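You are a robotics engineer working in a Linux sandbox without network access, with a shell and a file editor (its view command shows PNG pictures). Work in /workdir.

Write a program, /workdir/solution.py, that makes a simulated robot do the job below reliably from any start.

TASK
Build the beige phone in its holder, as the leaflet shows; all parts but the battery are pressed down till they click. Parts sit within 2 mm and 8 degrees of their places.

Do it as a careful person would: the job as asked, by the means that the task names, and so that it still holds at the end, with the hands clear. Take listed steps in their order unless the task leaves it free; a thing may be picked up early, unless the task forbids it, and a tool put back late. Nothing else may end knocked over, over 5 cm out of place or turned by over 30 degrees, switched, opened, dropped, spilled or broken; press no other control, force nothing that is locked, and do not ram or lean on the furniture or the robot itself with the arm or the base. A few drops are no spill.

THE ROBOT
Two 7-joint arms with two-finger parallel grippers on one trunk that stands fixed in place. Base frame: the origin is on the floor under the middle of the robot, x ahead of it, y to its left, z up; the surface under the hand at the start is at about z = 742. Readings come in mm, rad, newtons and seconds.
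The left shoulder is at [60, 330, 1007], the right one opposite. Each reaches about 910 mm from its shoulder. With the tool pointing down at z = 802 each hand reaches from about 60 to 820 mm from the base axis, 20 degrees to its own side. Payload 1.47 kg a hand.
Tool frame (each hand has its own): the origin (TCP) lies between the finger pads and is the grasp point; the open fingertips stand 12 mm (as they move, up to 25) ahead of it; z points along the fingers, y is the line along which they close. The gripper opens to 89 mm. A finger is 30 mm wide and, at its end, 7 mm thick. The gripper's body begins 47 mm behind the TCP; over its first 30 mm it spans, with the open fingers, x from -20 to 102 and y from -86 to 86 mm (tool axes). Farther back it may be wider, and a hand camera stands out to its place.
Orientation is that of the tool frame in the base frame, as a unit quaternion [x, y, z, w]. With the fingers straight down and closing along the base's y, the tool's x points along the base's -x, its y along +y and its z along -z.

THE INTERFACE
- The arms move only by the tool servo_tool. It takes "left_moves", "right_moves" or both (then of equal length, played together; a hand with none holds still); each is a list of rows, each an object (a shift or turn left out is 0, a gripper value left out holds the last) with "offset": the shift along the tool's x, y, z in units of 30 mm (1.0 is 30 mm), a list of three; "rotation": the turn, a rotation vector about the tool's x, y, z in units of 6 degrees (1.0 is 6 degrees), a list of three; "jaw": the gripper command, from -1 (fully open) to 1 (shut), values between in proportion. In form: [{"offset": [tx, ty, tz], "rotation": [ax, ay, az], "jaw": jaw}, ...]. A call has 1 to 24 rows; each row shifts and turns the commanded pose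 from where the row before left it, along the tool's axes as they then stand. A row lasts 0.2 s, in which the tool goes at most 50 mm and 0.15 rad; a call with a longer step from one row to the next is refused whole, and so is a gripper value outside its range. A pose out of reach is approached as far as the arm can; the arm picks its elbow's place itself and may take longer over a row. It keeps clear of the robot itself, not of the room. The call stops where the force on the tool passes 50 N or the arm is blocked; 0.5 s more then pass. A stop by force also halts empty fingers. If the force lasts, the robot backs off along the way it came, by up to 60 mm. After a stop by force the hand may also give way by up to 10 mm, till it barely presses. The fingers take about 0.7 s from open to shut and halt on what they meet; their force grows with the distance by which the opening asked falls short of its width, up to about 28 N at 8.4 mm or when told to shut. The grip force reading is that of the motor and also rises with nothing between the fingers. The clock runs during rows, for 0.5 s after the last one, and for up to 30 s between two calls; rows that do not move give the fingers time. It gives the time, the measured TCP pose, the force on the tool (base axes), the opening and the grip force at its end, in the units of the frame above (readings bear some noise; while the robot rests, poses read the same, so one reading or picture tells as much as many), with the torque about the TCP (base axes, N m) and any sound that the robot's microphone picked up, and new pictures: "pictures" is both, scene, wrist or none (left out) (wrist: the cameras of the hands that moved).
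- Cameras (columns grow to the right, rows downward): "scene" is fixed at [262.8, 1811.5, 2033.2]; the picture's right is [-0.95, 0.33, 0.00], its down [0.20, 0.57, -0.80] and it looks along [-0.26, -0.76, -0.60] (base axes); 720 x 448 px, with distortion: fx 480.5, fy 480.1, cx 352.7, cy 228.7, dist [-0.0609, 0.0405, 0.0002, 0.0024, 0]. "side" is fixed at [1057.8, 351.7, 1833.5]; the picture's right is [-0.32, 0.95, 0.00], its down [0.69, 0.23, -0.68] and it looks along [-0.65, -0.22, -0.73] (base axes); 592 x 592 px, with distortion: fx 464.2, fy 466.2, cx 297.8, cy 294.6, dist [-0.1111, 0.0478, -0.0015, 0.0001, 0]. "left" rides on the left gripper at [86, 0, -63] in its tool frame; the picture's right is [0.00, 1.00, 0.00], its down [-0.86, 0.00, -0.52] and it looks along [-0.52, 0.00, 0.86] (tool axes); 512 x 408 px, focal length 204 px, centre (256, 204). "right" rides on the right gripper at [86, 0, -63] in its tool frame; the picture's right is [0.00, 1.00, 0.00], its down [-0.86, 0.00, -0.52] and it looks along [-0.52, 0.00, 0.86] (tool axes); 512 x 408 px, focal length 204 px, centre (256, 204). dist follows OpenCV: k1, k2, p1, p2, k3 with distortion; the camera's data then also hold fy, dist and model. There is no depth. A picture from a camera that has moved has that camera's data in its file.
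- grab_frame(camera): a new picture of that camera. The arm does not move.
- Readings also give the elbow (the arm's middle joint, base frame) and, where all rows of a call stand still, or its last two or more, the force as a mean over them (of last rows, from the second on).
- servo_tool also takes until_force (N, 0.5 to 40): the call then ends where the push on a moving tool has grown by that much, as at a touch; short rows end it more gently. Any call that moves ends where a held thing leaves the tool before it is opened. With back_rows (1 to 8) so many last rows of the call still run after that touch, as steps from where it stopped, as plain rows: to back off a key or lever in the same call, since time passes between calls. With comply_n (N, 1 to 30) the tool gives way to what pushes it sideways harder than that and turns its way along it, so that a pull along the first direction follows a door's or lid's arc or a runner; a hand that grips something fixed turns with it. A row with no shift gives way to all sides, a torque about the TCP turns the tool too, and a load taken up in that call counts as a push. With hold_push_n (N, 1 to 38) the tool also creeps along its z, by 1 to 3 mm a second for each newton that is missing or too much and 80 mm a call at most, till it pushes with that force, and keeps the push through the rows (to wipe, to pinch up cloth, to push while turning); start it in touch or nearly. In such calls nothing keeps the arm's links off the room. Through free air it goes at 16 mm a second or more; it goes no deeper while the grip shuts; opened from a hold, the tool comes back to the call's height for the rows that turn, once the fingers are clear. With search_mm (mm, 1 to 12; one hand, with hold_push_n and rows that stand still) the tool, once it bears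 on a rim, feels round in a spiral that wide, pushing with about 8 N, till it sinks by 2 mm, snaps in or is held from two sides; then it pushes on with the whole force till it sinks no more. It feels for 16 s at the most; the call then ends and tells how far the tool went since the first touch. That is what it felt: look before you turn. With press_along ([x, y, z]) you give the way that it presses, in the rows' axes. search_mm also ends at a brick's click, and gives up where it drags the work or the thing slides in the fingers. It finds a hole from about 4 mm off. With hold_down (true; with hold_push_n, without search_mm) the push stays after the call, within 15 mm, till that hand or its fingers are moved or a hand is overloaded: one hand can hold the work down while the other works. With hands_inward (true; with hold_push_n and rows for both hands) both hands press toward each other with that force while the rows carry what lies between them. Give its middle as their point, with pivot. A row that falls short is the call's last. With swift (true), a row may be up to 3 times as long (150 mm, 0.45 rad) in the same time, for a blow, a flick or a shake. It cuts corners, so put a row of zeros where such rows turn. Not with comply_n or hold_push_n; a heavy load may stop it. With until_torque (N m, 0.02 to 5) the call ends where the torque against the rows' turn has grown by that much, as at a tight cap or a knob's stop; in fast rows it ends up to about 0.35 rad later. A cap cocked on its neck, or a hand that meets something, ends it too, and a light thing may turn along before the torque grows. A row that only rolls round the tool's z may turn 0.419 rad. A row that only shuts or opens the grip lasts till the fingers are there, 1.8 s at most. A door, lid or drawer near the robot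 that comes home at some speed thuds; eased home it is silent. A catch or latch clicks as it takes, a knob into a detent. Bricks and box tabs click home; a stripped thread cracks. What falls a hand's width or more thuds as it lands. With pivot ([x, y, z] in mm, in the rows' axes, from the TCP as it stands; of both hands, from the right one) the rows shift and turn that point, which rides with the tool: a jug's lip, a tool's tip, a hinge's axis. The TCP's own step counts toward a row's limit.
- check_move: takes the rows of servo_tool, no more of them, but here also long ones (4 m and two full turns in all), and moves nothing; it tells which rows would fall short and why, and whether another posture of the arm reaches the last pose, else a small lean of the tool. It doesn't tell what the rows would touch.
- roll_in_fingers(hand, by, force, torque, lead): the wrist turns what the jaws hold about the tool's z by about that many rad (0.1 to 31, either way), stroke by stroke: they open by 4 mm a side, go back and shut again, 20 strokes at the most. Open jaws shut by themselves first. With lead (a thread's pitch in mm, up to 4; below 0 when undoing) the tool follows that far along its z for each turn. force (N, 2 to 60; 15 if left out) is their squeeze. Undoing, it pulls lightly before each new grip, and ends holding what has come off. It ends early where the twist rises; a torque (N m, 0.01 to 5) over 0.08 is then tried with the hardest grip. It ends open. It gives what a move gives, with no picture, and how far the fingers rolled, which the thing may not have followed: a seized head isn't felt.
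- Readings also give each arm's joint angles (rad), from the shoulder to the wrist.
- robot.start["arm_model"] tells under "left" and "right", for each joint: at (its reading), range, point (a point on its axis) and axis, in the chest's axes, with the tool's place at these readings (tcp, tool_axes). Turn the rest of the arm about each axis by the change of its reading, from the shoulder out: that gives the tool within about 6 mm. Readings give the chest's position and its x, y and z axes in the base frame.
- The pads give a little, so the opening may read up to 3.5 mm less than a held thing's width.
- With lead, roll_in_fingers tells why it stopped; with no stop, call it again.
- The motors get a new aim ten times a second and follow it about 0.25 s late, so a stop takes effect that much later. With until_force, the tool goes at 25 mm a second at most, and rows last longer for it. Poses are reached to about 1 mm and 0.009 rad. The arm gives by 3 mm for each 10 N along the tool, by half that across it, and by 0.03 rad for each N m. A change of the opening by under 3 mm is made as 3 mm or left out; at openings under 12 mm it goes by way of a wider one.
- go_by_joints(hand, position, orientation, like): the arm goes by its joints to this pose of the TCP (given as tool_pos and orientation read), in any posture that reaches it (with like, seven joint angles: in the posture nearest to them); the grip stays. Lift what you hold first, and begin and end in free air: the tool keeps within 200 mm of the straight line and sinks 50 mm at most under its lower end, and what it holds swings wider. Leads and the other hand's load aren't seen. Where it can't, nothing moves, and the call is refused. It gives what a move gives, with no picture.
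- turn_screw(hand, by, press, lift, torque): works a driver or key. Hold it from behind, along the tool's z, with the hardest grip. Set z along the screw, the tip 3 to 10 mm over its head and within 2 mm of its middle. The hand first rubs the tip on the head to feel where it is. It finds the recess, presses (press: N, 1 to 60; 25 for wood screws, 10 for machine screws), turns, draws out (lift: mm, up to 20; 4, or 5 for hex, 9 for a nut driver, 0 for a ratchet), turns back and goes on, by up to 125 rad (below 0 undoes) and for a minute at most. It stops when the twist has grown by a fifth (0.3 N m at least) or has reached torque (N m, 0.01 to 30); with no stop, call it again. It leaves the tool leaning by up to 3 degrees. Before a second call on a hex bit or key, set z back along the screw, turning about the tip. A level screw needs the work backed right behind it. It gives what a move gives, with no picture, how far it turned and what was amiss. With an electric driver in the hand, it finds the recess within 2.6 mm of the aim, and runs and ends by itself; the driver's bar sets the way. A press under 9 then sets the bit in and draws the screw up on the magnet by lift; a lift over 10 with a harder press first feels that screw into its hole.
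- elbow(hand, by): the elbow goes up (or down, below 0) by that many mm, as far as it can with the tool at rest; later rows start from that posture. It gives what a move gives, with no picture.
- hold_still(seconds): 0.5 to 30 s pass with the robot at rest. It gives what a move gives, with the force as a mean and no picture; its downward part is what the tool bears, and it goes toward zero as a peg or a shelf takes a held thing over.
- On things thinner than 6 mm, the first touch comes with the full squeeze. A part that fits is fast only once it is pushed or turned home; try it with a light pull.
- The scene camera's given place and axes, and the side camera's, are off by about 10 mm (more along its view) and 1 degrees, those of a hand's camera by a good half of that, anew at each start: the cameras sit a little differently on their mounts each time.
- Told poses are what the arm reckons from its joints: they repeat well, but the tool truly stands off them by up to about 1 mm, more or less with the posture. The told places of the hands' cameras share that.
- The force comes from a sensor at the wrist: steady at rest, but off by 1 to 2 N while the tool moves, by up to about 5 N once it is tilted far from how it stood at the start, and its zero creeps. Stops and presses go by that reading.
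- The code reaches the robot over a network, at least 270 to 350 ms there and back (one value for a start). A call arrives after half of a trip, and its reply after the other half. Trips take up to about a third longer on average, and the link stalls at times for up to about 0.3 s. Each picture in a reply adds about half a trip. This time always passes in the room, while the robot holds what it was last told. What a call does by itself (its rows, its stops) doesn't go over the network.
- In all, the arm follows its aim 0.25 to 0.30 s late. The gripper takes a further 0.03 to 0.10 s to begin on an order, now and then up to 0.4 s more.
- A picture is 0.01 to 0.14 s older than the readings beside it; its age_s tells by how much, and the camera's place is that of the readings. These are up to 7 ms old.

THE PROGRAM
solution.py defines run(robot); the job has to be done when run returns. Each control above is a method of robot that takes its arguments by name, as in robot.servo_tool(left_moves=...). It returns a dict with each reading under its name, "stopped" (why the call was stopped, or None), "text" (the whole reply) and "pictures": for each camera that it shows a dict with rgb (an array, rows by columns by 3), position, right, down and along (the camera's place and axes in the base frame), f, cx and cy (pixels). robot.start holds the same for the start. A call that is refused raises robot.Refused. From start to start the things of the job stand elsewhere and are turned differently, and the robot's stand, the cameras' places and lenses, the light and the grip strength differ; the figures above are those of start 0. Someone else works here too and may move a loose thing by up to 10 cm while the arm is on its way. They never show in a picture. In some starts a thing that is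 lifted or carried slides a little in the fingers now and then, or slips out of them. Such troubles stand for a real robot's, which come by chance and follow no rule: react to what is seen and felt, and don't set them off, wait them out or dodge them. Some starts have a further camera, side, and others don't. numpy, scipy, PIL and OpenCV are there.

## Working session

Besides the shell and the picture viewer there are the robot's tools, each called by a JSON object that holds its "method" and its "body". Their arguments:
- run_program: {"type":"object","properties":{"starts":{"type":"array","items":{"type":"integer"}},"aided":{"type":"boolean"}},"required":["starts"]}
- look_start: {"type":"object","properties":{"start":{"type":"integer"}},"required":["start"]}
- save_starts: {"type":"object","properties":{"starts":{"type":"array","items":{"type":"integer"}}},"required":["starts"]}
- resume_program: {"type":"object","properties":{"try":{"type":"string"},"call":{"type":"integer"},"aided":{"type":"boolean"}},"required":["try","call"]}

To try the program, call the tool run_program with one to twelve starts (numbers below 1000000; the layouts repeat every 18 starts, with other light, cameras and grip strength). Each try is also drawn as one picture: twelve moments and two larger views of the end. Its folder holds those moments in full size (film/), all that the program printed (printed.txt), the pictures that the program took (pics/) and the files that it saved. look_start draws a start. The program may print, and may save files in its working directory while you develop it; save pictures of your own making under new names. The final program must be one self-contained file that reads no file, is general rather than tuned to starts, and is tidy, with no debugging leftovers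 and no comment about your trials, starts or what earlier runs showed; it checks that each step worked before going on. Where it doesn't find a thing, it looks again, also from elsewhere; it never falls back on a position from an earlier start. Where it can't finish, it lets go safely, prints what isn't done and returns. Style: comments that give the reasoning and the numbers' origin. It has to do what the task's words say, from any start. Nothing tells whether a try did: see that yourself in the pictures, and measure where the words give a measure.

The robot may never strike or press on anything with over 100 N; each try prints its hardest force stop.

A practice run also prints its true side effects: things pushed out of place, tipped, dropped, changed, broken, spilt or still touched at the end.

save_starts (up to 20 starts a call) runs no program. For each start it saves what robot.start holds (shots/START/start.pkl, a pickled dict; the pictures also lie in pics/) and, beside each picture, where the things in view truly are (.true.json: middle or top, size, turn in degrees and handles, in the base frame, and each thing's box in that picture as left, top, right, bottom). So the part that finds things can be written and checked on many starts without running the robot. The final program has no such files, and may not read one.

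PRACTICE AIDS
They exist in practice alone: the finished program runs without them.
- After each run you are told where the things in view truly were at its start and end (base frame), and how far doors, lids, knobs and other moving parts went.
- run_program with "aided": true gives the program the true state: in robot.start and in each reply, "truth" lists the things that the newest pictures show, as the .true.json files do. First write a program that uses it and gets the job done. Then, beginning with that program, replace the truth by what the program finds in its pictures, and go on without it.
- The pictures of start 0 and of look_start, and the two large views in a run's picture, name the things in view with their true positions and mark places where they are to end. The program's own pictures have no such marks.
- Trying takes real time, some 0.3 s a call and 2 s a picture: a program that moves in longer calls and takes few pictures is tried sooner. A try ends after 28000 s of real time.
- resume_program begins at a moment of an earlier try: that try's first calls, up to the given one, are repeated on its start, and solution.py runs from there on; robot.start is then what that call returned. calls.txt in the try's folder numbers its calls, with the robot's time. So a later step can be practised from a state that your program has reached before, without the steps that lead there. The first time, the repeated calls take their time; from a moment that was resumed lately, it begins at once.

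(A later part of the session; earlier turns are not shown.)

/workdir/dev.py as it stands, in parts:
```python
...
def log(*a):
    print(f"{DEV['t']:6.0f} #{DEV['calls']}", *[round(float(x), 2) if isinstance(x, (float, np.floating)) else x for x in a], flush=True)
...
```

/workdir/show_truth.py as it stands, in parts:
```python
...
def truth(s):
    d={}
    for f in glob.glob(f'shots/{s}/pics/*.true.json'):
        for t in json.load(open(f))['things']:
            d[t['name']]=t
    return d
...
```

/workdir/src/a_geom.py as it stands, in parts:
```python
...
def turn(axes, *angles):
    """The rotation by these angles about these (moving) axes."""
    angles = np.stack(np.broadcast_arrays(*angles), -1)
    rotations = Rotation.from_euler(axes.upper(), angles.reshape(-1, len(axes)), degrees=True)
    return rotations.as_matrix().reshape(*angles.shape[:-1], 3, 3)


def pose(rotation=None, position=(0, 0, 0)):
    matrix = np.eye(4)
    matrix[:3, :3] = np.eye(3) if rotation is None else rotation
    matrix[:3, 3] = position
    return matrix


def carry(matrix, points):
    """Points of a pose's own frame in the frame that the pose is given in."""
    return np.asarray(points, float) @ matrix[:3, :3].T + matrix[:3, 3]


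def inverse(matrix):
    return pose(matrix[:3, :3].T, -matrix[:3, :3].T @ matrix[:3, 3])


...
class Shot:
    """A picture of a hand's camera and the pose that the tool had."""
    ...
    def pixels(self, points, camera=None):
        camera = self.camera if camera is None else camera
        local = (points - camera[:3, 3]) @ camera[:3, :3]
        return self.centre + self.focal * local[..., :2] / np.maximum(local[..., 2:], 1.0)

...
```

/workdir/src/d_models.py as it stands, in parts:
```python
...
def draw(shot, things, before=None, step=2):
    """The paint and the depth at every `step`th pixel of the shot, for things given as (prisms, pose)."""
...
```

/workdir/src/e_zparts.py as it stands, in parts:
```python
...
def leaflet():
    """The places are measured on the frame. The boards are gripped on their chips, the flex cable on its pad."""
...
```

```bash
cd /workdir && grep -v '^ *[0-9]* #[0-9]*  *\[' runs/017_start4/out.txt | grep -v ' hover \| lifted \| above \| down \| grip .*miss' | sed 's/  */ /g; s/ tilt 0\/0//; s/ (old)//' | awk '$1>300 && $1<1750' | grep -v 'survey\|HEARD' | cut -c1-125 | tail -n +14 | head -64; grep -c MISS runs/017_start*/out.txt; tail -3 runs/017_start4/out.txt
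```

```text
 494 #242 close front camera [ -79.7 -110. -0.3] 0 score 398 (6.2) err [ 0.3 -0. -0.5] yaw -0
 494 #242 MOVE front camera left cost 0.23 w 8 pick [90. 0. -0.] put [90. 0. -0.] tw -19 -8 tip [0. 9. 0.2] goal [-5.5 69.5 2
 520 #255 touch -0.7 off [ 0.2 -0.4 -0.7]
 547 #266 close front camera [-5.8 69.5 24.7] 1 score 292 (4.6) err [-0.2 1.3 -0.1] yaw 1
 559 #271 press front camera right cost 0.02 [165. 0. -0.] at [-0.2 0.4 1.5] [0.2 0.6 0.5]
 575 #281 FITTED front camera [-5.5 69.5 23.5] 0 score 0 (0.0) err [-0. 0.7 -0.7] yaw 0
 597 #289 close earpiece [ 77.1 -28.6 -0.3] 156 score 1012 (7.9) err [ 0. -0.4 -0.7] yaw 1
 597 #289 MOVE earpiece left cost 1.01 w 8 pick [156. 0. -0.] put [180. 0. -0.] tw 65 84 tip [-1.5 0. 2.5] goal [14.5 69.5 25
 622 #302 touch -0.07 off [0.6 0. 0.2]
 636 #311 close earpiece [14.3 69.6 24.7] 179 score 303 (2.4) err [-0.7 0.2 0.3] yaw -1
 647 #317 press earpiece left cost 0.32 [-165. 0. -0.] at [0.5 0.1 0.9] [0.1 0.3 0.1]
 667 #329 FITTED earpiece [14.5 69.5 23.5] 0 score 0 (0.0) err [-0.5 0.1 -0.9] yaw 0
 681 #335 close wide camera [-124.1 -113.6 -0.1] 79 score 821 (6.8) err [ 0.4 -0.1 0. ] yaw 1
 681 #335 MOVE wide camera left cost 0.15 w 11 pick [169. 0. -0.] put [180. 0. -0.] tw 54 80 tip [0. 6. 0.5] goal [-24. 44.5 
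 707 #348 touch -0.56 off [ 0.3 0.2 -0.5]
 724 #357 close wide camera [-23.9 44.7 24.7] 0 score 502 (4.1) err [ 0. -0. -0.2] yaw -0
 736 #364 press wide camera left cost 0.02 [45. 0. -0.] at [-1. 0.2 1.3] [ 0.1 -0.3 0.5]
 756 #376 FITTED wide camera [-24. 44.5 23.5] 0 score 0 (0.0) err [-0.1 -0.2 -1.4] yaw 0
 773 #382 MISS right [ 14.2 1. 241.8] 2.64 [ 40.7 56.3 -20.2 21.4 -2.7 117.6 -56.3] 48.73 35.12 [-140. -24. -0.]
 774 #383 refused it found no way there; nothing moved
 778 #384 MISS right [ 12.6 -0.9 244. ] 0.3 [ 43. 54.8 -25. 24.8 0. 115.9 -59.4] 48.73 35.12 [-140. -24. -0.]
 779 #385 refused it found no way there; nothing moved
 782 #386 MISS right [ 14.1 -2.4 248.6] 0.15 [ 42.6 56. -25.2 21.8 0. 117.6 -59.8] 48.73 35.12 [-140. -24. -0.]
 783 #387 refused it found no way there; nothing moved
 783 #387 TROUBLE the right arm does not reach its goal
 806 #395 close main camera [-84.2 9.1 -0.3] -38 score 1357 (6.9) err [-0.2 0.3 -0.7] yaw -0
 806 #395 MOVE main camera left cost 1.9 w 14 pick [52. 3. -0.] put [90. 3. -0.] tw -55 -10 tip [0. 3. 3.7] goal [-24. 65. 25
 831 #410 touch -0.37 off [0.1 0.2 0. ]
 846 #419 close main camera [-24. 65.2 24.7] 90 score 821 (4.2) err [-0.1 0.6 0.3] yaw 0
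 857 #425 press main camera left cost 0.03 [30. 0. -0.] at [ 0.4 -0. 1. ] [ 0. 0. -0.1]
 877 #437 FITTED main camera [-24. 65. 23.5] 0 score 0 (0.0) err [-0.1 0.5 -0.9] yaw 0
 902 #446 close speaker box [ 74.5 -139.5 -0. ] 26 score 1859 (7.8) err [-0.3 0.4 -1.1] yaw -0
 902 #446 MOVE speaker box right cost 0.19 w 17 pick [-154. 0. -0.] put [180. 0. -0.] tw 22 5 tip [ 7.5 -0. 1. ] goal [ 23.2 
 929 #462 touch -0.13 off [ 0.3 -0.6 -0.1]
 942 #471 close speaker box [ 22.8 -61.2 24.8] 0 score 638 (2.7) err [-1.1 0.8 -0.3] yaw 0
 954 #478 press speaker box right cost 0.0 [180. 0. -0.] at [-0. -0.1 2.1] [-0.2 -0.1 0.2]
 971 #488 FITTED speaker box [ 23.2 -61.5 23.5] 0 score 0 (0.0) err [-0.8 -0.1 -0.9] yaw 0
 982 #494 close headphone socket [ 114.3 -124.6 6.9] -1 score 533 (5.4) err [-0.8 0.4 -1.1] yaw -1
 982 #494 MOVE headphone socket right cost 0.26 w 14 pick [179. -0. -0.] put [180. 0. -0.] tw -3 4 tip [-10.5 0. 0.5] goal [-
 1004 #505 touch 0.03 off [ 0.5 -0.9 0. ]
 1018 #514 close headphone socket [-16.9 -65.3 24.7] 1 score 636 (6.5) err [-0.6 0.2 -0.4] yaw 1
 1030 #520 press headphone socket right cost 0.0 [180. 0. -0.] at [-0.8 0.5 1.9] [-0.3 -0.3 0.6]
 1045 #529 FITTED headphone socket [-17. -65. 23.5] 0 score 0 (0.0) err [-0.7 -0.1 -0.9] yaw 0
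 1067 #537 close vibration motor [ 170.4 -141.2 -0.3] -3 score 410 (5.1) err [0.1 0.3 0. ] yaw -0
 1067 #537 MOVE vibration motor left cost 0.96 w 9 pick [87. 0. -0.] put [180. 0. -0.] tw 8 77 tip [ 0. 10.5 0.5] goal [-27.5
 1092 #550 touch -0.7 off [-0.2 0.1 -0.7]
 1110 #560 close vibration motor [-27.7 -59.6 24.7] 97 score 102 (1.3) err [-0.9 0.3 0. ] yaw -0
 1122 #565 press vibration motor left cost 0.69 [75. 0. -0.] at [0.2 0.4 0.9] [0. 0.1 0.8]
 1137 #574 FITTED vibration motor [-27.5 -59.5 23.5] 0 score 0 (0.0) err [-0.6 0.4 -1.2] yaw 0
 1149 #580 close battery [-109.9 86.9 6.7] -5 score 29963 (6.5) err [ 0.2 -0.4 -0.2] yaw 0
 1149 #580 MOVE battery right cost 0.0 w 58 pick [-95. -0. -0.] put [-90. 0. -0.] tw 102 100 tip [-0. 0. 1.5] goal [ -0.5 -11
 1166 #584 MISS right [ 26.2 -0.9 250.7] 4.79 [ 32.1 55.9 -20.4 21.7 17.1 103.4 -100.8] 101.64 22.22 [-95. -0. -0.]
 1167 #585 refused it found no way there; nothing moved
 1170 #586 MISS right [ 26.8 -7.4 255.4] 0.59 [ 31.2 52.2 -10.5 27. 8.4 100.9 -103.2] 101.64 22.22 [-95. -0. -0.]
 1172 #587 refused it found no way there; nothing moved
 1175 #588 MISS right [ 28.4 -8. 259. ] 0.26 [ 28.7 54.5 -1.1 21.8 0.8 103.6 -102.1] 101.64 22.22 [-95. -0. -0.]
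 1176 #589 refused it found no way there; nothing moved
 1176 #589 TROUBLE the right arm does not reach its goal
 1192 #595 close battery [-110.7 87. 6.7] -5 score 28399 (6.2) err [-0.5 0.3 -0.9] yaw -0
 1192 #595 MOVE battery right cost 0.0 w 58 pick [-95. 0. -0.] put [-90. 0. -0.] tw 102 100 tip [-0. 0. 1.5] goal [ -0.5 -11.
 1213 #606 touch 1.2 off [-0.3 -0.3 1.2]
 1231 #616 close battery [ -1.6 -10.7 24.7] 0 score 1770 (0.4) err [-0.9 1. 1.1] yaw 0
 1353 #683 MISS left [381.9 528.8 -59.4] 61.7 [57.5 56.8 -2.4 29.2 2. 94.2 4.6] -4.53 292.62 [144.9 0. -0. ]
 1369 #690 close battery None None score 0 (0.0) no truth
runs/017_start0/out.txt:1
runs/017_start4/out.txt:15
  6511 #3371 TROUBLE the left arm does not reach its goal
Not done: the flex cable is not in its place.
  6511 #3371 END cpu 541.08
```

```bash
cd /workdir && grep -v ' hover \| lifted \| above \| grip .*miss' runs/017_start4/out.txt | sed 's/  */ /g; s/ tilt 0\/0//; s/ (old)//' | awk '$1>1369 && $1<3300' | grep -v 'survey [^bf]\|survey back\|survey front\|refused' | cut -c1-135 | head -42; grep -A9 'press front' runs/017_start4/out.txt | cut -c12-80
cat > dl.py <<'E'
"""Loads the dev log of a run: shots with the job's state."""
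from fake import *
class A: pass
def load(run):
    L,cal=pickle.load(open(f'runs/{run}/log.pkl','rb')); arms={}
    for h,(o,m,w) in cal.items(): a=arms[h]=A(); a.origin,a.mount,a.white,a.side=o,m,w,h
    S=[]
    for l in L:
        p=dict(l['pic']); p['rgb']=cv2.imdecode(p['rgb'],1); sh=Shot(arms[l['side']],p,l['opening']); sh.__dict__.update({k:l.get(k) for k in('tag','truth','t','call','poses','fitted','guess','joints')}); S.append(sh)
    return S
PARTS={p.name:p for p in leaflet()}
def true_pose(sh,n):
    t=sh.truth[n]; P=inverse(sh.arm.origin)@pose(turn('z',t['yaw']),t['centre']); P[2,3]-=PARTS[n].size[2]/2; return P
def crop(sh,c,things=(),half=22,px=240,gam=.7):
    import copy
    c=np.array(c,float); p=sh.pixels(c); r=half*204/max(carry(inverse(sh.camera),c)[2],1); h=px/2; k=h/r
    M=np.array([[k,0,h-k*p[0]],[0,k,h-k*p[1]]]); b=copy.copy(sh)
    b.rgb=np.clip(255*(cv2.warpAffine(sh.rgb,M,(px,px),flags=cv2.INTER_CUBIC)/255.)**gam,0,255).astype(np.uint8); b.focal=sh.focal*k; b.centre=sh.centre*k+M[:,2]
    if not things: return b.rgb
    pt,dp=draw(b,things,None,1); e=(pt!=np.roll(pt,1,0))|(pt!=np.roll(pt,1,1)); im=b.rgb.copy(); im[e]=(255,0,255); return im
def sheet(ims,cols=4,name='v/a.png'):
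    ims=list(ims)
    while len(ims)%cols: ims.append(ims[0]*0)
    cv2.imwrite(name,np.vstack([np.hstack(ims[i:i+cols]) for i in range(0,len(ims),cols)])[...,::-1])
E
cat > t23.py <<'E'
from dl import *
S=load('017_start4'); b=[s for s in S if s.tag=='battery' and 1215<s.t<1235]; f=[s for s in S if s.tag=='flex cable' and abs(true_pose(s,'flex cable')[0,3])<20]
print([(round(s.t),true_pose(s,'flex cable')[:3,3]) for s in f[:8]])
sheet([s.rgb for s in b[:2]+f[:2]],2)
E
python3 t23.py
```

```text
 1474 #752 survey flex cable [-169.3 -167.1 -1.2] 12 score 6343 (4.5) err [-0.2 0.7 -0.1] yaw 0 tilt 1/1
 1474 #752 survey battery [281.1 152.2 19.9] -170 score 424 (0.1) err [279.6 163.3 -3.9] yaw -170 tilt 43/0
 1502 #760 close battery None None score 0 (0.0) no truth
 1610 #823 survey flex cable [-169.5 -167.2 -1.2] 12 score 6791 (4.8) err [-0.4 0.6 -0.1] yaw 0 tilt 1/1
 1610 #823 survey battery [ -0.6 -10.7 24.7] -180 score 208 (0.0) err [0. 0.5 1.8] yaw -180
 1610 #823 TROUBLE the battery is not to be found
 1638 #831 close battery [ -1.5 -11.2 24.7] 180 score 5503 (1.2) err [-0.8 0.5 1.1] yaw -180
 1638 #831 MOVE battery right cost 0.0 w 58 pick [-90. 0. -0.] put [90. 0. -0.] tw 100 -80 tip [ 0. -0. 2.5] goal [ -0.5 -11. 23.5] 0
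 1651 #838 TROUBLE the fingers did not close on the battery as they should
 1664 #845 close battery [ -1.1 -11.1 24.7] -180 score 2317 (0.5) err [-1.8 0.6 1.1] yaw -180
 1678 #852 MISS right [16.1 26.2 4.5] 12.24 [175.3 -85.7 -88.3 79.3 -93.9 98.3 126.7] -107.74 55.02 [70. 10. -0.]
 1776 #910 survey flex cable [-169.4 -167.2 -0.9] -168 score 6240 (4.4) err [-0.2 0.7 0.2] yaw 0 tilt 2/1
 1776 #910 survey battery [261. 200.4 16.9] -137 score 576 (0.1) err [258.8 210.2 -6.7] yaw -137 tilt 40/0
 1808 #918 close battery None None score 0 (0.0) no truth
 1919 #981 survey flex cable [-169.1 -166.9 -0.9] 12 score 6137 (4.3) err [-0. 0.9 0.2] yaw 0 tilt 2/1
 1919 #981 survey battery [272.6 159.7 27.3] 52 score 256 (0.1) err [268.9 171.1 1.4] yaw 52 tilt 90/0
 1939 #986 MISS left [344.5 531.7 -59.4] 58.16 [ 65.2 54. -32.6 38.8 26.3 91.6 -2.8] -4.53 292.62 [144.9 0. -0. ]
 1956 #993 close battery [307.3 147.3 -2.3] 133 score 0 (0.0) err [306.6 159.1 -25.9] yaw 133
 2060 #1055 survey flex cable [-169.4 -167. -1.2] 12 score 6443 (4.6) err [-0.3 0.8 -0.1] yaw 0 tilt 1/1
 2060 #1055 survey battery [281.8 154.8 21.9] 179 score 242 (0.1) err [278.8 165.6 -2. ] yaw 179 tilt 47/0
 2060 #1055 TROUBLE the battery is not to be found
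 2089 #1063 close battery None None score 0 (0.0) no truth
 2198 #1126 survey flex cable [-169.5 -167.1 -1.1] 12 score 6248 (4.4) err [-0.3 0.7 -0. ] yaw 0 tilt 1/1
 2198 #1126 survey battery [ -0.6 -10.9 24.7] 180 score 494 (0.1) err [-1.4 0.2 1.8] yaw 180
 2231 #1134 close battery [ -1.1 -11.2 24.7] -180 score 5055 (1.1) err [-1.8 0.6 1.1] yaw -180
 2231 #1134 MOVE battery right cost 0.0 w 58 pick [90. 0. -0.] put [-90. 0. -0.] tw -80 100 tip [0. 0. 3.] goal [ -0.5 -11. 23.5] 0
 2253 #1145 TROUBLE the fingers did not close on the battery as they should
 2266 #1152 close battery [ -1.8 -11.5 24.7] 180 score 5072 (1.1) err [-1.1 0.2 1.1] yaw -180
 2266 #1152 MOVE battery right cost 0.0 w 58 pick [-90. 0. -0.] put [90. 0. -0.] tw 100 -80 tip [ 0. -0. 1.5] goal [ -0.5 -11. 23.5] 0
 2292 #1166 touch 1.8 off [ 0.2 -0.9 1.8]
 2293 #1167 down err [ 0.4 -0.1 0.7] yaw 180
 2307 #1175 close battery [ 0. -10.3 24.7] 0 score 5908 (1.3) err [0.7 1.4 1.1] yaw -180
 2307 #1175 FITTED battery [ -0.5 -11. 23.5] 0 score 0 (0.0) err [0.1 0.1 0.6] yaw -180
 2311 #1176 MISS right [62.6 95.5 38. ] 40.4 [175.5 -80.6 -92.3 84.4 -74.6 84.3 128. ] -74.64 42.29 [120. 15. -0.]
 2329 #1184 close flex cable [-169.5 -167.1 -1. ] 12 score 6518 (4.6) err [-0.1 1.3 -0.6] yaw 0 tilt 2/1
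 2329 #1184 MOVE flex cable left cost 0.41 w 14 pick [102. 1. 2.] put [90. 0. -0.] tw -19 -8 tip [ -0. -12. 2.8] goal [ 3.5 -11. 27.5] 
 2334 #1186 MISS right [-472.6 -358.4 -83.7] 43.04 [ 68.4 28.7 -24.8 85.8 34.9 67.1 81. ] 4.53 292.62 [124.9 0. -0. ]
 2371 #1204 touch -0.8 off [ 0.4 0.4 -0.8]
 2372 #1205 down err [ 0.3 0.5 -0.3] yaw -0 tilt 0/2
 2387 #1213 close flex cable None None score 0 (0.0) no truth
 2492 #1275 survey flex cable [ -5.3 -234.2 -1.6] 102 score 1 (0.0) err [ -8.8 -223. -27.6] yaw -78
 2511 #1281 close flex cable [ -5.5 -241.9 0.5] 100 score 2 (0.0) err [ -9.1 -230.1 -26.1] yaw -80
   press front camera right cost 0.02 [165.   0.  -0.] at [-0.2  0.4 
       [-0.3  0.5  1.4] [0.6 0.5 2.1]
       [-0.2  0.7  1.3] [-0.  -0.1  3.8]
       [-0.2  0.8  1.1] [ 1.6 -0.8  7. ]
       [-0.1  0.8  1.1] [ 1.3 -0.4  8.5]
       [-0.1  0.8  1. ] [ 2.2 -0.8 10.2]
       [0.  0.8 1. ] [ 1.6 -0.1 11.3]
       [0.4 1.1 1. ] [ 0.7 -0.  13.3]
 HEARD snap
       [0.5 0.8 0. ] [ 1.6 -0.7 14.1]
[(2382, array([  3.6, -11.2,  25.9])), (2387, array([  3.6, -11.2,  25.9])), (2505, array([  3.5, -11.8,  26.6])), (2511, array([  3.5, -11.8,  26.6])), (2641, array([  3.5, -11.8,  26.6])), (2646, array([  3.5, -11.8,  26.6])), (2778, array([  3.5, -11.8,  26.6])), (2783, array([  3.5, -11.8,  26.6]))]
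```

View /workdir/v/a.png

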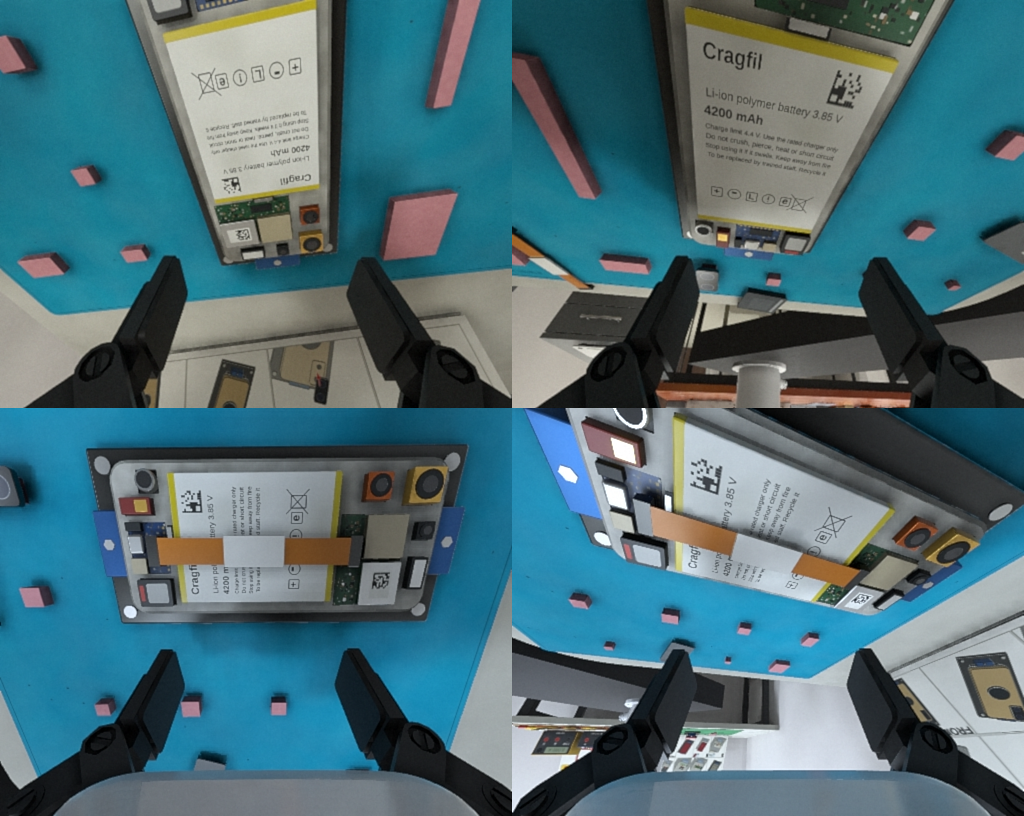

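```bash
cd /workdir; wc -l src/*; cat mk.sh
```

```text
  163 src/a_geom.py
  170 src/b_arm.py
  195 src/d_models.py
  170 src/e_vision.py
   83 src/e_zparts.py
  125 src/f_search.py
  126 src/f_zframe.py
  272 src/g_plan.py
  329 src/h_job.py
 1633 total
#!/bin/bash
# mk.sh FILES: development build. mk.sh with no files: final build without the #D lines.
cd /workdir
if [ $# -eq 0 ]; then cat src/[a-y]_*.py | grep -v '#D$' > solution.py; else cat src/[a-y]_*.py "$@" > solution.py; fi
python3 -m py_compile solution.py && wc -l solution.py
```

```bash
cd /workdir; cat src/a_geom.py src/b_arm.py
```

```text
from collections import namedtuple

import cv2
import numpy as np
from scipy.optimize import least_squares
from scipy.spatial.transform import Rotation

# ---------------------------------------------------------------------------------------------
# Geometry. Lengths are mm and angles degrees. A pose is a 4 x 4 matrix.
# All work is done in the phone's axes: x to the right and y to the cameras' end as the leaflet
# draws it, z up, and the origin on the mat under the middle of the phone.
# ---------------------------------------------------------------------------------------------
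UP = np.array([0.0, 0.0, 1.0])


def turn(axes, *angles):
    """The rotation by these angles about these (moving) axes."""
    angles = np.stack(np.broadcast_arrays(*angles), -1)
    rotations = Rotation.from_euler(axes.upper(), angles.reshape(-1, len(axes)), degrees=True)
    return rotations.as_matrix().reshape(*angles.shape[:-1], 3, 3)


def pose(rotation=None, position=(0, 0, 0)):
    matrix = np.eye(4)
    matrix[:3, :3] = np.eye(3) if rotation is None else rotation
    matrix[:3, 3] = position
    return matrix


def carry(matrix, points):
    """Points of a pose's own frame in the frame that the pose is given in."""
    return np.asarray(points, float) @ matrix[:3, :3].T + matrix[:3, 3]


def inverse(matrix):
    return pose(matrix[:3, :3].T, -matrix[:3, :3].T @ matrix[:3, 3])


def poses_of(rotations, positions):
    """A stack of poses; the rotations and the positions are broadcast against each other."""
    shape = np.broadcast_shapes(np.shape(rotations)[:-2], np.shape(positions)[:-1])
    stack = np.tile(np.eye(4), (*shape, 1, 1))
    stack[..., :3, :3], stack[..., :3, 3] = rotations, positions
    return stack.reshape(-1, 4, 4)


def carry_all(poses, points):
    """`carry` for a stack of poses: the result runs over poses, points and coordinates."""
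    return (poses[:, :3, :3] @ np.transpose(points) + poses[:, :3, 3:]).transpose(0, 2, 1)


def shifted(matrix, by):
    matrix = matrix.copy()
    matrix[..., :3, 3] += by
    return matrix


def wrap(angle, period=360.0):
    return (angle + period / 2) % period - period / 2


def bearing(vector):
    return np.degrees(np.arctan2(vector[..., 1], vector[..., 0]))


def towards(angle):
    return np.stack([np.cos(np.radians(angle)), np.sin(np.radians(angle)), 0.0 * angle], -1)


def distance(a, b):
    return np.linalg.norm(a[..., :3, 3] - b[..., :3, 3], axis=-1)


def combinations(*ranges):
    """Every combination of these values, as one flat array for each range."""
    return [grid.ravel() for grid in np.meshgrid(*ranges, indexing='ij')]


def angle_between(a, b):
    """The angle of the rotation from one pose to another."""
    return np.degrees(Rotation.from_matrix(a[:3, :3].T @ b[:3, :3]).magnitude())


def tilt_of(matrix):
    return np.degrees(np.arccos(np.clip(matrix[..., 2, 2], -1, 1)))


def tool_turn(heading, lean=0.0, roll=0.0):
    """Fingers down, the camera's side of the hand toward `heading`. A positive lean raises that side."""
    return turn('zyx', heading, -lean, 180 + roll)


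def tool_angles(matrix):
    """The heading, lean and roll that `tool_turn` takes."""
    lean, roll = np.arcsin(np.clip(matrix[..., 2, 0], -1, 1)), np.arctan2(-matrix[..., 2, 1], -matrix[..., 2, 2])
    return np.array([bearing(matrix[..., :3, 0]), np.degrees(lean), np.degrees(roll)])


# The hand, from the robot's description.
CAMERA_MOUNT = pose(np.array([[0, 1, 0], [-0.8558, 0, -0.5173], [-0.5173, 0, 0.8558]]).T, (86, 0, -63))
FULL_OPENING = 88.8
FINGER_HALF_WIDTH = 15.0
FINGER_THICKNESS = 7.0


def tip_depth(opening):
    """How far the fingertips stand ahead of the TCP. They swing on a 55 mm link: 12 mm open, 25 at most."""
    return np.sqrt(55.0 ** 2 - (35.5 - (FULL_OPENING - opening) / 2) ** 2) - 29.8


class Shot:
    """A picture of a hand's camera and the pose that the tool had."""

    def __init__(self, arm, picture, opening):
        self.arm, self.opening = arm, opening
        self.rgb = np.asarray(picture['rgb'])[..., :3]
        self.focal = float(picture['f'])
        self.centre = np.array([picture['cx'], picture['cy']], np.float32) - 0.5
        axes = Rotation.from_matrix(np.array([picture['right'], picture['down'], picture['along']]).T)
        # The camera's told place has more digits than the tool's readings, so the tool's pose comes from it.
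        self.tool_in_base = pose(axes.as_matrix(), picture['position']) @ inverse(CAMERA_MOUNT)

    @property
    def tool(self):
        return inverse(self.arm.origin) @ self.tool_in_base

    @property
    def camera(self):
        return self.tool @ self.arm.mount

    def pixels(self, points, camera=None):
        camera = self.camera if camera is None else camera
        local = (points - camera[:3, 3]) @ camera[:3, :3]
        return self.centre + self.focal * local[..., :2] / np.maximum(local[..., 2:], 1.0)

    def rays(self, pixels):
        """The pixels' rays in the camera's axes, 1 mm deep."""
        local = (np.asarray(pixels, float) - self.centre) / self.focal
        return np.concatenate([local, np.ones_like(local[..., :1])], -1)

    def on_level(self, pixels, level, camera=None):
        """Where the rays of these pixels meet a level plane."""
        camera = self.camera if camera is None else camera
        rays = self.rays(pixels) @ camera[:3, :3].T
        return camera[:3, 3] + rays * (level - camera[2, 3]) / np.minimum(rays[..., 2:], -1e-3)


def sample(image, pixels, way=cv2.INTER_LINEAR):
    """The image's values at these pixels; 0 outside."""
    count = pixels.size // 2
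    rows = np.zeros((count // 1024 + 1, 1024, 2), np.float32)  # OpenCV wants them as a picture
    rows.reshape(-1, 2)[:count] = pixels.reshape(-1, 2)
    values = cv2.remap(image, rows, None, way, borderMode=cv2.BORDER_CONSTANT)
    return values.reshape(-1, *image.shape[2:])[:count].reshape(pixels.shape[:-1] + image.shape[2:])


def level_grid(centre, half, step, level):
    """A square grid of points on a level plane; rows run along y and columns along x."""
    ticks = np.arange(-half, half + step / 2, step)
    x, y = np.meshgrid(centre[0] + ticks, centre[1] + ticks)
    return np.stack([x, y, np.full_like(x, level)], -1)


# ---------------------------------------------------------------------------------------------
# One arm
# ---------------------------------------------------------------------------------------------
TABLE_HEIGHT = 742.0             # the task's figure; calibration refines it
WRIST_BEHIND_TCP = 247.0         # from the arm model: the sixth joint lies this far behind the TCP,
WRIST_OFFSET = 76.0              # and this far off the tool's axis
UPPER_ARM, FOREARM = 297.0, 351.0
STRETCH = 636.0                  # 12 mm short of the straight arm, where the elbow would lock
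MOST_TWIST = 145.0               # the seventh joint goes to 175; the elbow's place may add the rest
ROWS_PER_CALL = 24
ROW_SHIFT, ROW_TURN = 30.0, 6.0  # the rows' units
TURN_STEP = 7.5                  # a row may turn by 8.6 degrees
FAST, STEADY, SLOW = 40.0, 20.0, 5.0  # mm a row: empty, with a part, and close to things
TOUCH = 4.0                      # N; the force reads up to 2 N off while the tool moves


class Trouble(Exception):
    """A step did not go as it should."""


class Arm:
    """Moves one hand and keeps its latest readings."""

    def __init__(self, robot, side):
        self.robot, self.side = robot, side
        model = robot.start['arm_model'][side]
        chest = pose(np.array(robot.start['chest axes']).T, robot.start['chest position'])
        self.shoulder_in_base = carry(chest, model['point'][0])
        self.wrist_sense = -np.sign(np.dot(model['axis'][6], model['tool_axes'][2]))
        self.first_joints = list(robot.start[side + '_joint angles'])
        # Calibration finds these three for each arm, so that each arm's errors cancel in its own work.
        self.origin = pose(position=TABLE_HEIGHT * UP)  # the phone's axes in the base frame
        self.mount = CAMERA_MOUNT                       # the camera's pose in the tool
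        self.white = np.ones(3, np.float32)             # the factors that take out the camera's colour cast
        self.clicks = 0
        self.load = None  # while it holds a part: the part, and its pose in the tool
        self.note(robot.start)

    @property
    def tool(self):
        return inverse(self.origin) @ self.tool_in_base

    @property
    def shoulder(self):
        return carry(inverse(self.origin), self.shoulder_in_base)

    def note(self, reply):
        side = self.side
        self.tool_in_base = pose(Rotation.from_quat(reply[side + '_orientation']).as_matrix(),
                                 reply[side + '_tool_pos'])
        self.opening = reply[side + '_gripper_width']
        self.joints = np.degrees(reply[side + '_joint angles'])
        self.clicks += 'snap' in str(reply.get('heard'))
        log_reply(self, reply)  #D
        return reply

    def servo(self, rows, **options):
        return self.note(self.robot.servo_tool(**{self.side + '_moves': rows}, **options))

    def look(self):
        """A picture at rest; pictures lag the readings, so the arm stands still first."""
        picture = self.servo([{}], pictures='wrist')['pictures'][self.side]
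        shot = Shot(self, picture, self.opening)
        self.tool_in_base = shot.tool_in_base
        log_shot(shot, picture)  #D
        return shot

    def feel(self, shift=(0, 0, 0)):
        """Shifts the tool a little and returns the mean force on it once it stands."""
        row = {'offset': (np.dot(shift, self.tool[:3, :3]) / ROW_SHIFT).tolist()}
        reply = self.servo([row, {}, {}, {}])
        return np.dot(reply.get(self.side + '_mean force', reply[self.side + '_force']), self.origin[:3, :3])

    def open_to(self, opening):
        self.servo([{'jaw': jaw_for(opening)}])

    def flanges(self, tools):
        """The sixth joint's foot on the tool's axis, from the shoulder."""
        return tools[..., :3, 3] - WRIST_BEHIND_TCP * tools[..., :3, 2] - self.shoulder

    def spare_reach(self, tools):
        """By how much the arm could stretch further at these poses."""
        flange, axis = self.flanges(tools), tools[..., :3, 2]
        along = (flange * axis).sum(-1)
        return STRETCH - np.hypot(np.linalg.norm(flange - along[..., None] * axis, axis=-1) - WRIST_OFFSET, along)

    def twist(self, tools):
        """Roughly the seventh joint's angle: 0 with the camera's side away from the shoulder."""
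        return wrap(bearing(tools[..., :3, 0]) - bearing(self.flanges(tools)))

    def strain(self, tools):
        """How awkward these poses are: 0 for easy ones, infinite for those that it cannot take."""
        flange, spare, twist = self.flanges(tools), self.spare_reach(tools), np.abs(self.twist(tools))
        span = np.maximum(STRETCH - spare, 100)
        # With the elbow up, the forearm's axis dips by this angle; it is set 13 degrees to the forearm's line.
        dip = (np.arccos(np.minimum((span ** 2 + FOREARM ** 2 - UPPER_ARM ** 2) / (2 * span * FOREARM), 1))
               - np.arctan2(flange[..., 2], span) + np.radians(13))
        # The wrist flips over where the tool leans out as far as the forearm does.
        outward, axis = towards(bearing(flange)), tools[..., :3, 2]
        bend = -(axis * outward).sum(-1) * np.sin(dip) - axis[..., 2] * np.cos(dip)
        cost = ((np.maximum(twist - 100, 0) / 30) ** 2 + (np.maximum(0.25 - bend, 0) / 0.15) ** 2
                + (np.maximum(260 - span, 0) / 40) ** 2 + np.maximum(15 - spare, 0) / 30)
        return np.where((spare >= 0) & (twist <= MOST_TWIST), cost, np.inf)

    def rows_through(self, goals, step):
        rows, here = [], self.tool
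        for goal in goals:
            move = inverse(here) @ goal
            spin = Rotation.from_matrix(move[:3, :3]).as_rotvec(degrees=True)
            count = max(1, int(np.ceil(max(distance(here, goal) / step, np.linalg.norm(spin) / TURN_STEP))))
            for i in range(count):
                shift = Rotation.from_rotvec(-spin * i / count, degrees=True).apply(move[:3, 3]) / count
                rows.append({'offset': (shift / ROW_SHIFT).tolist(), 'rotation': (spin / count / ROW_TURN).tolist()})
            here = goal
        return rows

    def follow(self, goals, step, opening=None, **options):
        """Goes through these poses along straight lines. Returns whether something stopped it."""
        rows = self.rows_through(goals, step)
        if opening is not None:
            rows[0]['jaw'] = jaw_for(opening)
        return any(self.servo(rows[first:first + ROWS_PER_CALL], **options)['stopped']
                   for first in range(0, len(rows), ROWS_PER_CALL))

    def is_at(self, goal, within):
        return distance(self.tool, goal) < within and angle_between(self.tool, goal) < within

    def settle(self, goal):
        """Takes out what is left after a move; poses are reached to about 1 mm."""
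        for _ in range(2):
            if not self.is_at(goal, 0.7):
                self.follow([goal], SLOW)

    def lower(self, goal):
        """Goes to the goal unless it touches something first. Returns how far above the goal it ended."""
        self.follow([goal], SLOW / 2, until_force=TOUCH)
        return self.tool[2, 3] - goal[2, 3]

    def rise(self, height):
        self.follow([shifted(self.tool, height * UP)], SLOW)

    def sweep_to(self, goal):
        """Poses along the straight line to the goal that turn the way round that the wrist can."""
        here = self.tool
        start = tool_angles(here)
        change = wrap(tool_angles(goal) - start)
        wrist = self.wrist_sense * self.joints[6]
        twist = wrist + wrap(self.twist(here) - wrist)
        change[0] = self.twist(goal) - twist + wrap(bearing(self.flanges(goal)) - bearing(self.flanges(here)))
        count = int(np.ceil(max(distance(here, goal) / (FAST - 1), np.abs(change).sum() / (TURN_STEP - 0.1), 1)))
        shares = np.linspace(0, 1, count + 1)[:, None]
        return poses_of(tool_turn(*(start + shares * change).T), here[:3, 3] + shares * (goal - here)[:3, 3])

    def unwind(self, goal):
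        """Goes by the joints to this pose in the posture that is most like the first. Returns whether it could."""
        goal = self.origin @ goal
        try:
            self.note(self.robot.go_by_joints(hand=self.side, position=goal[:3, 3].tolist(),
                                              orientation=Rotation.from_matrix(goal[:3, :3]).as_quat().tolist(),
                                              like=self.first_joints[:6] + [0.0]))
        except self.robot.Refused as refusal:
            log('refused', refusal)  #D
            return False
        return True


def jaw_for(opening):
    return float(np.clip(1 - 2 * opening / FULL_OPENING, -1, 1))
```

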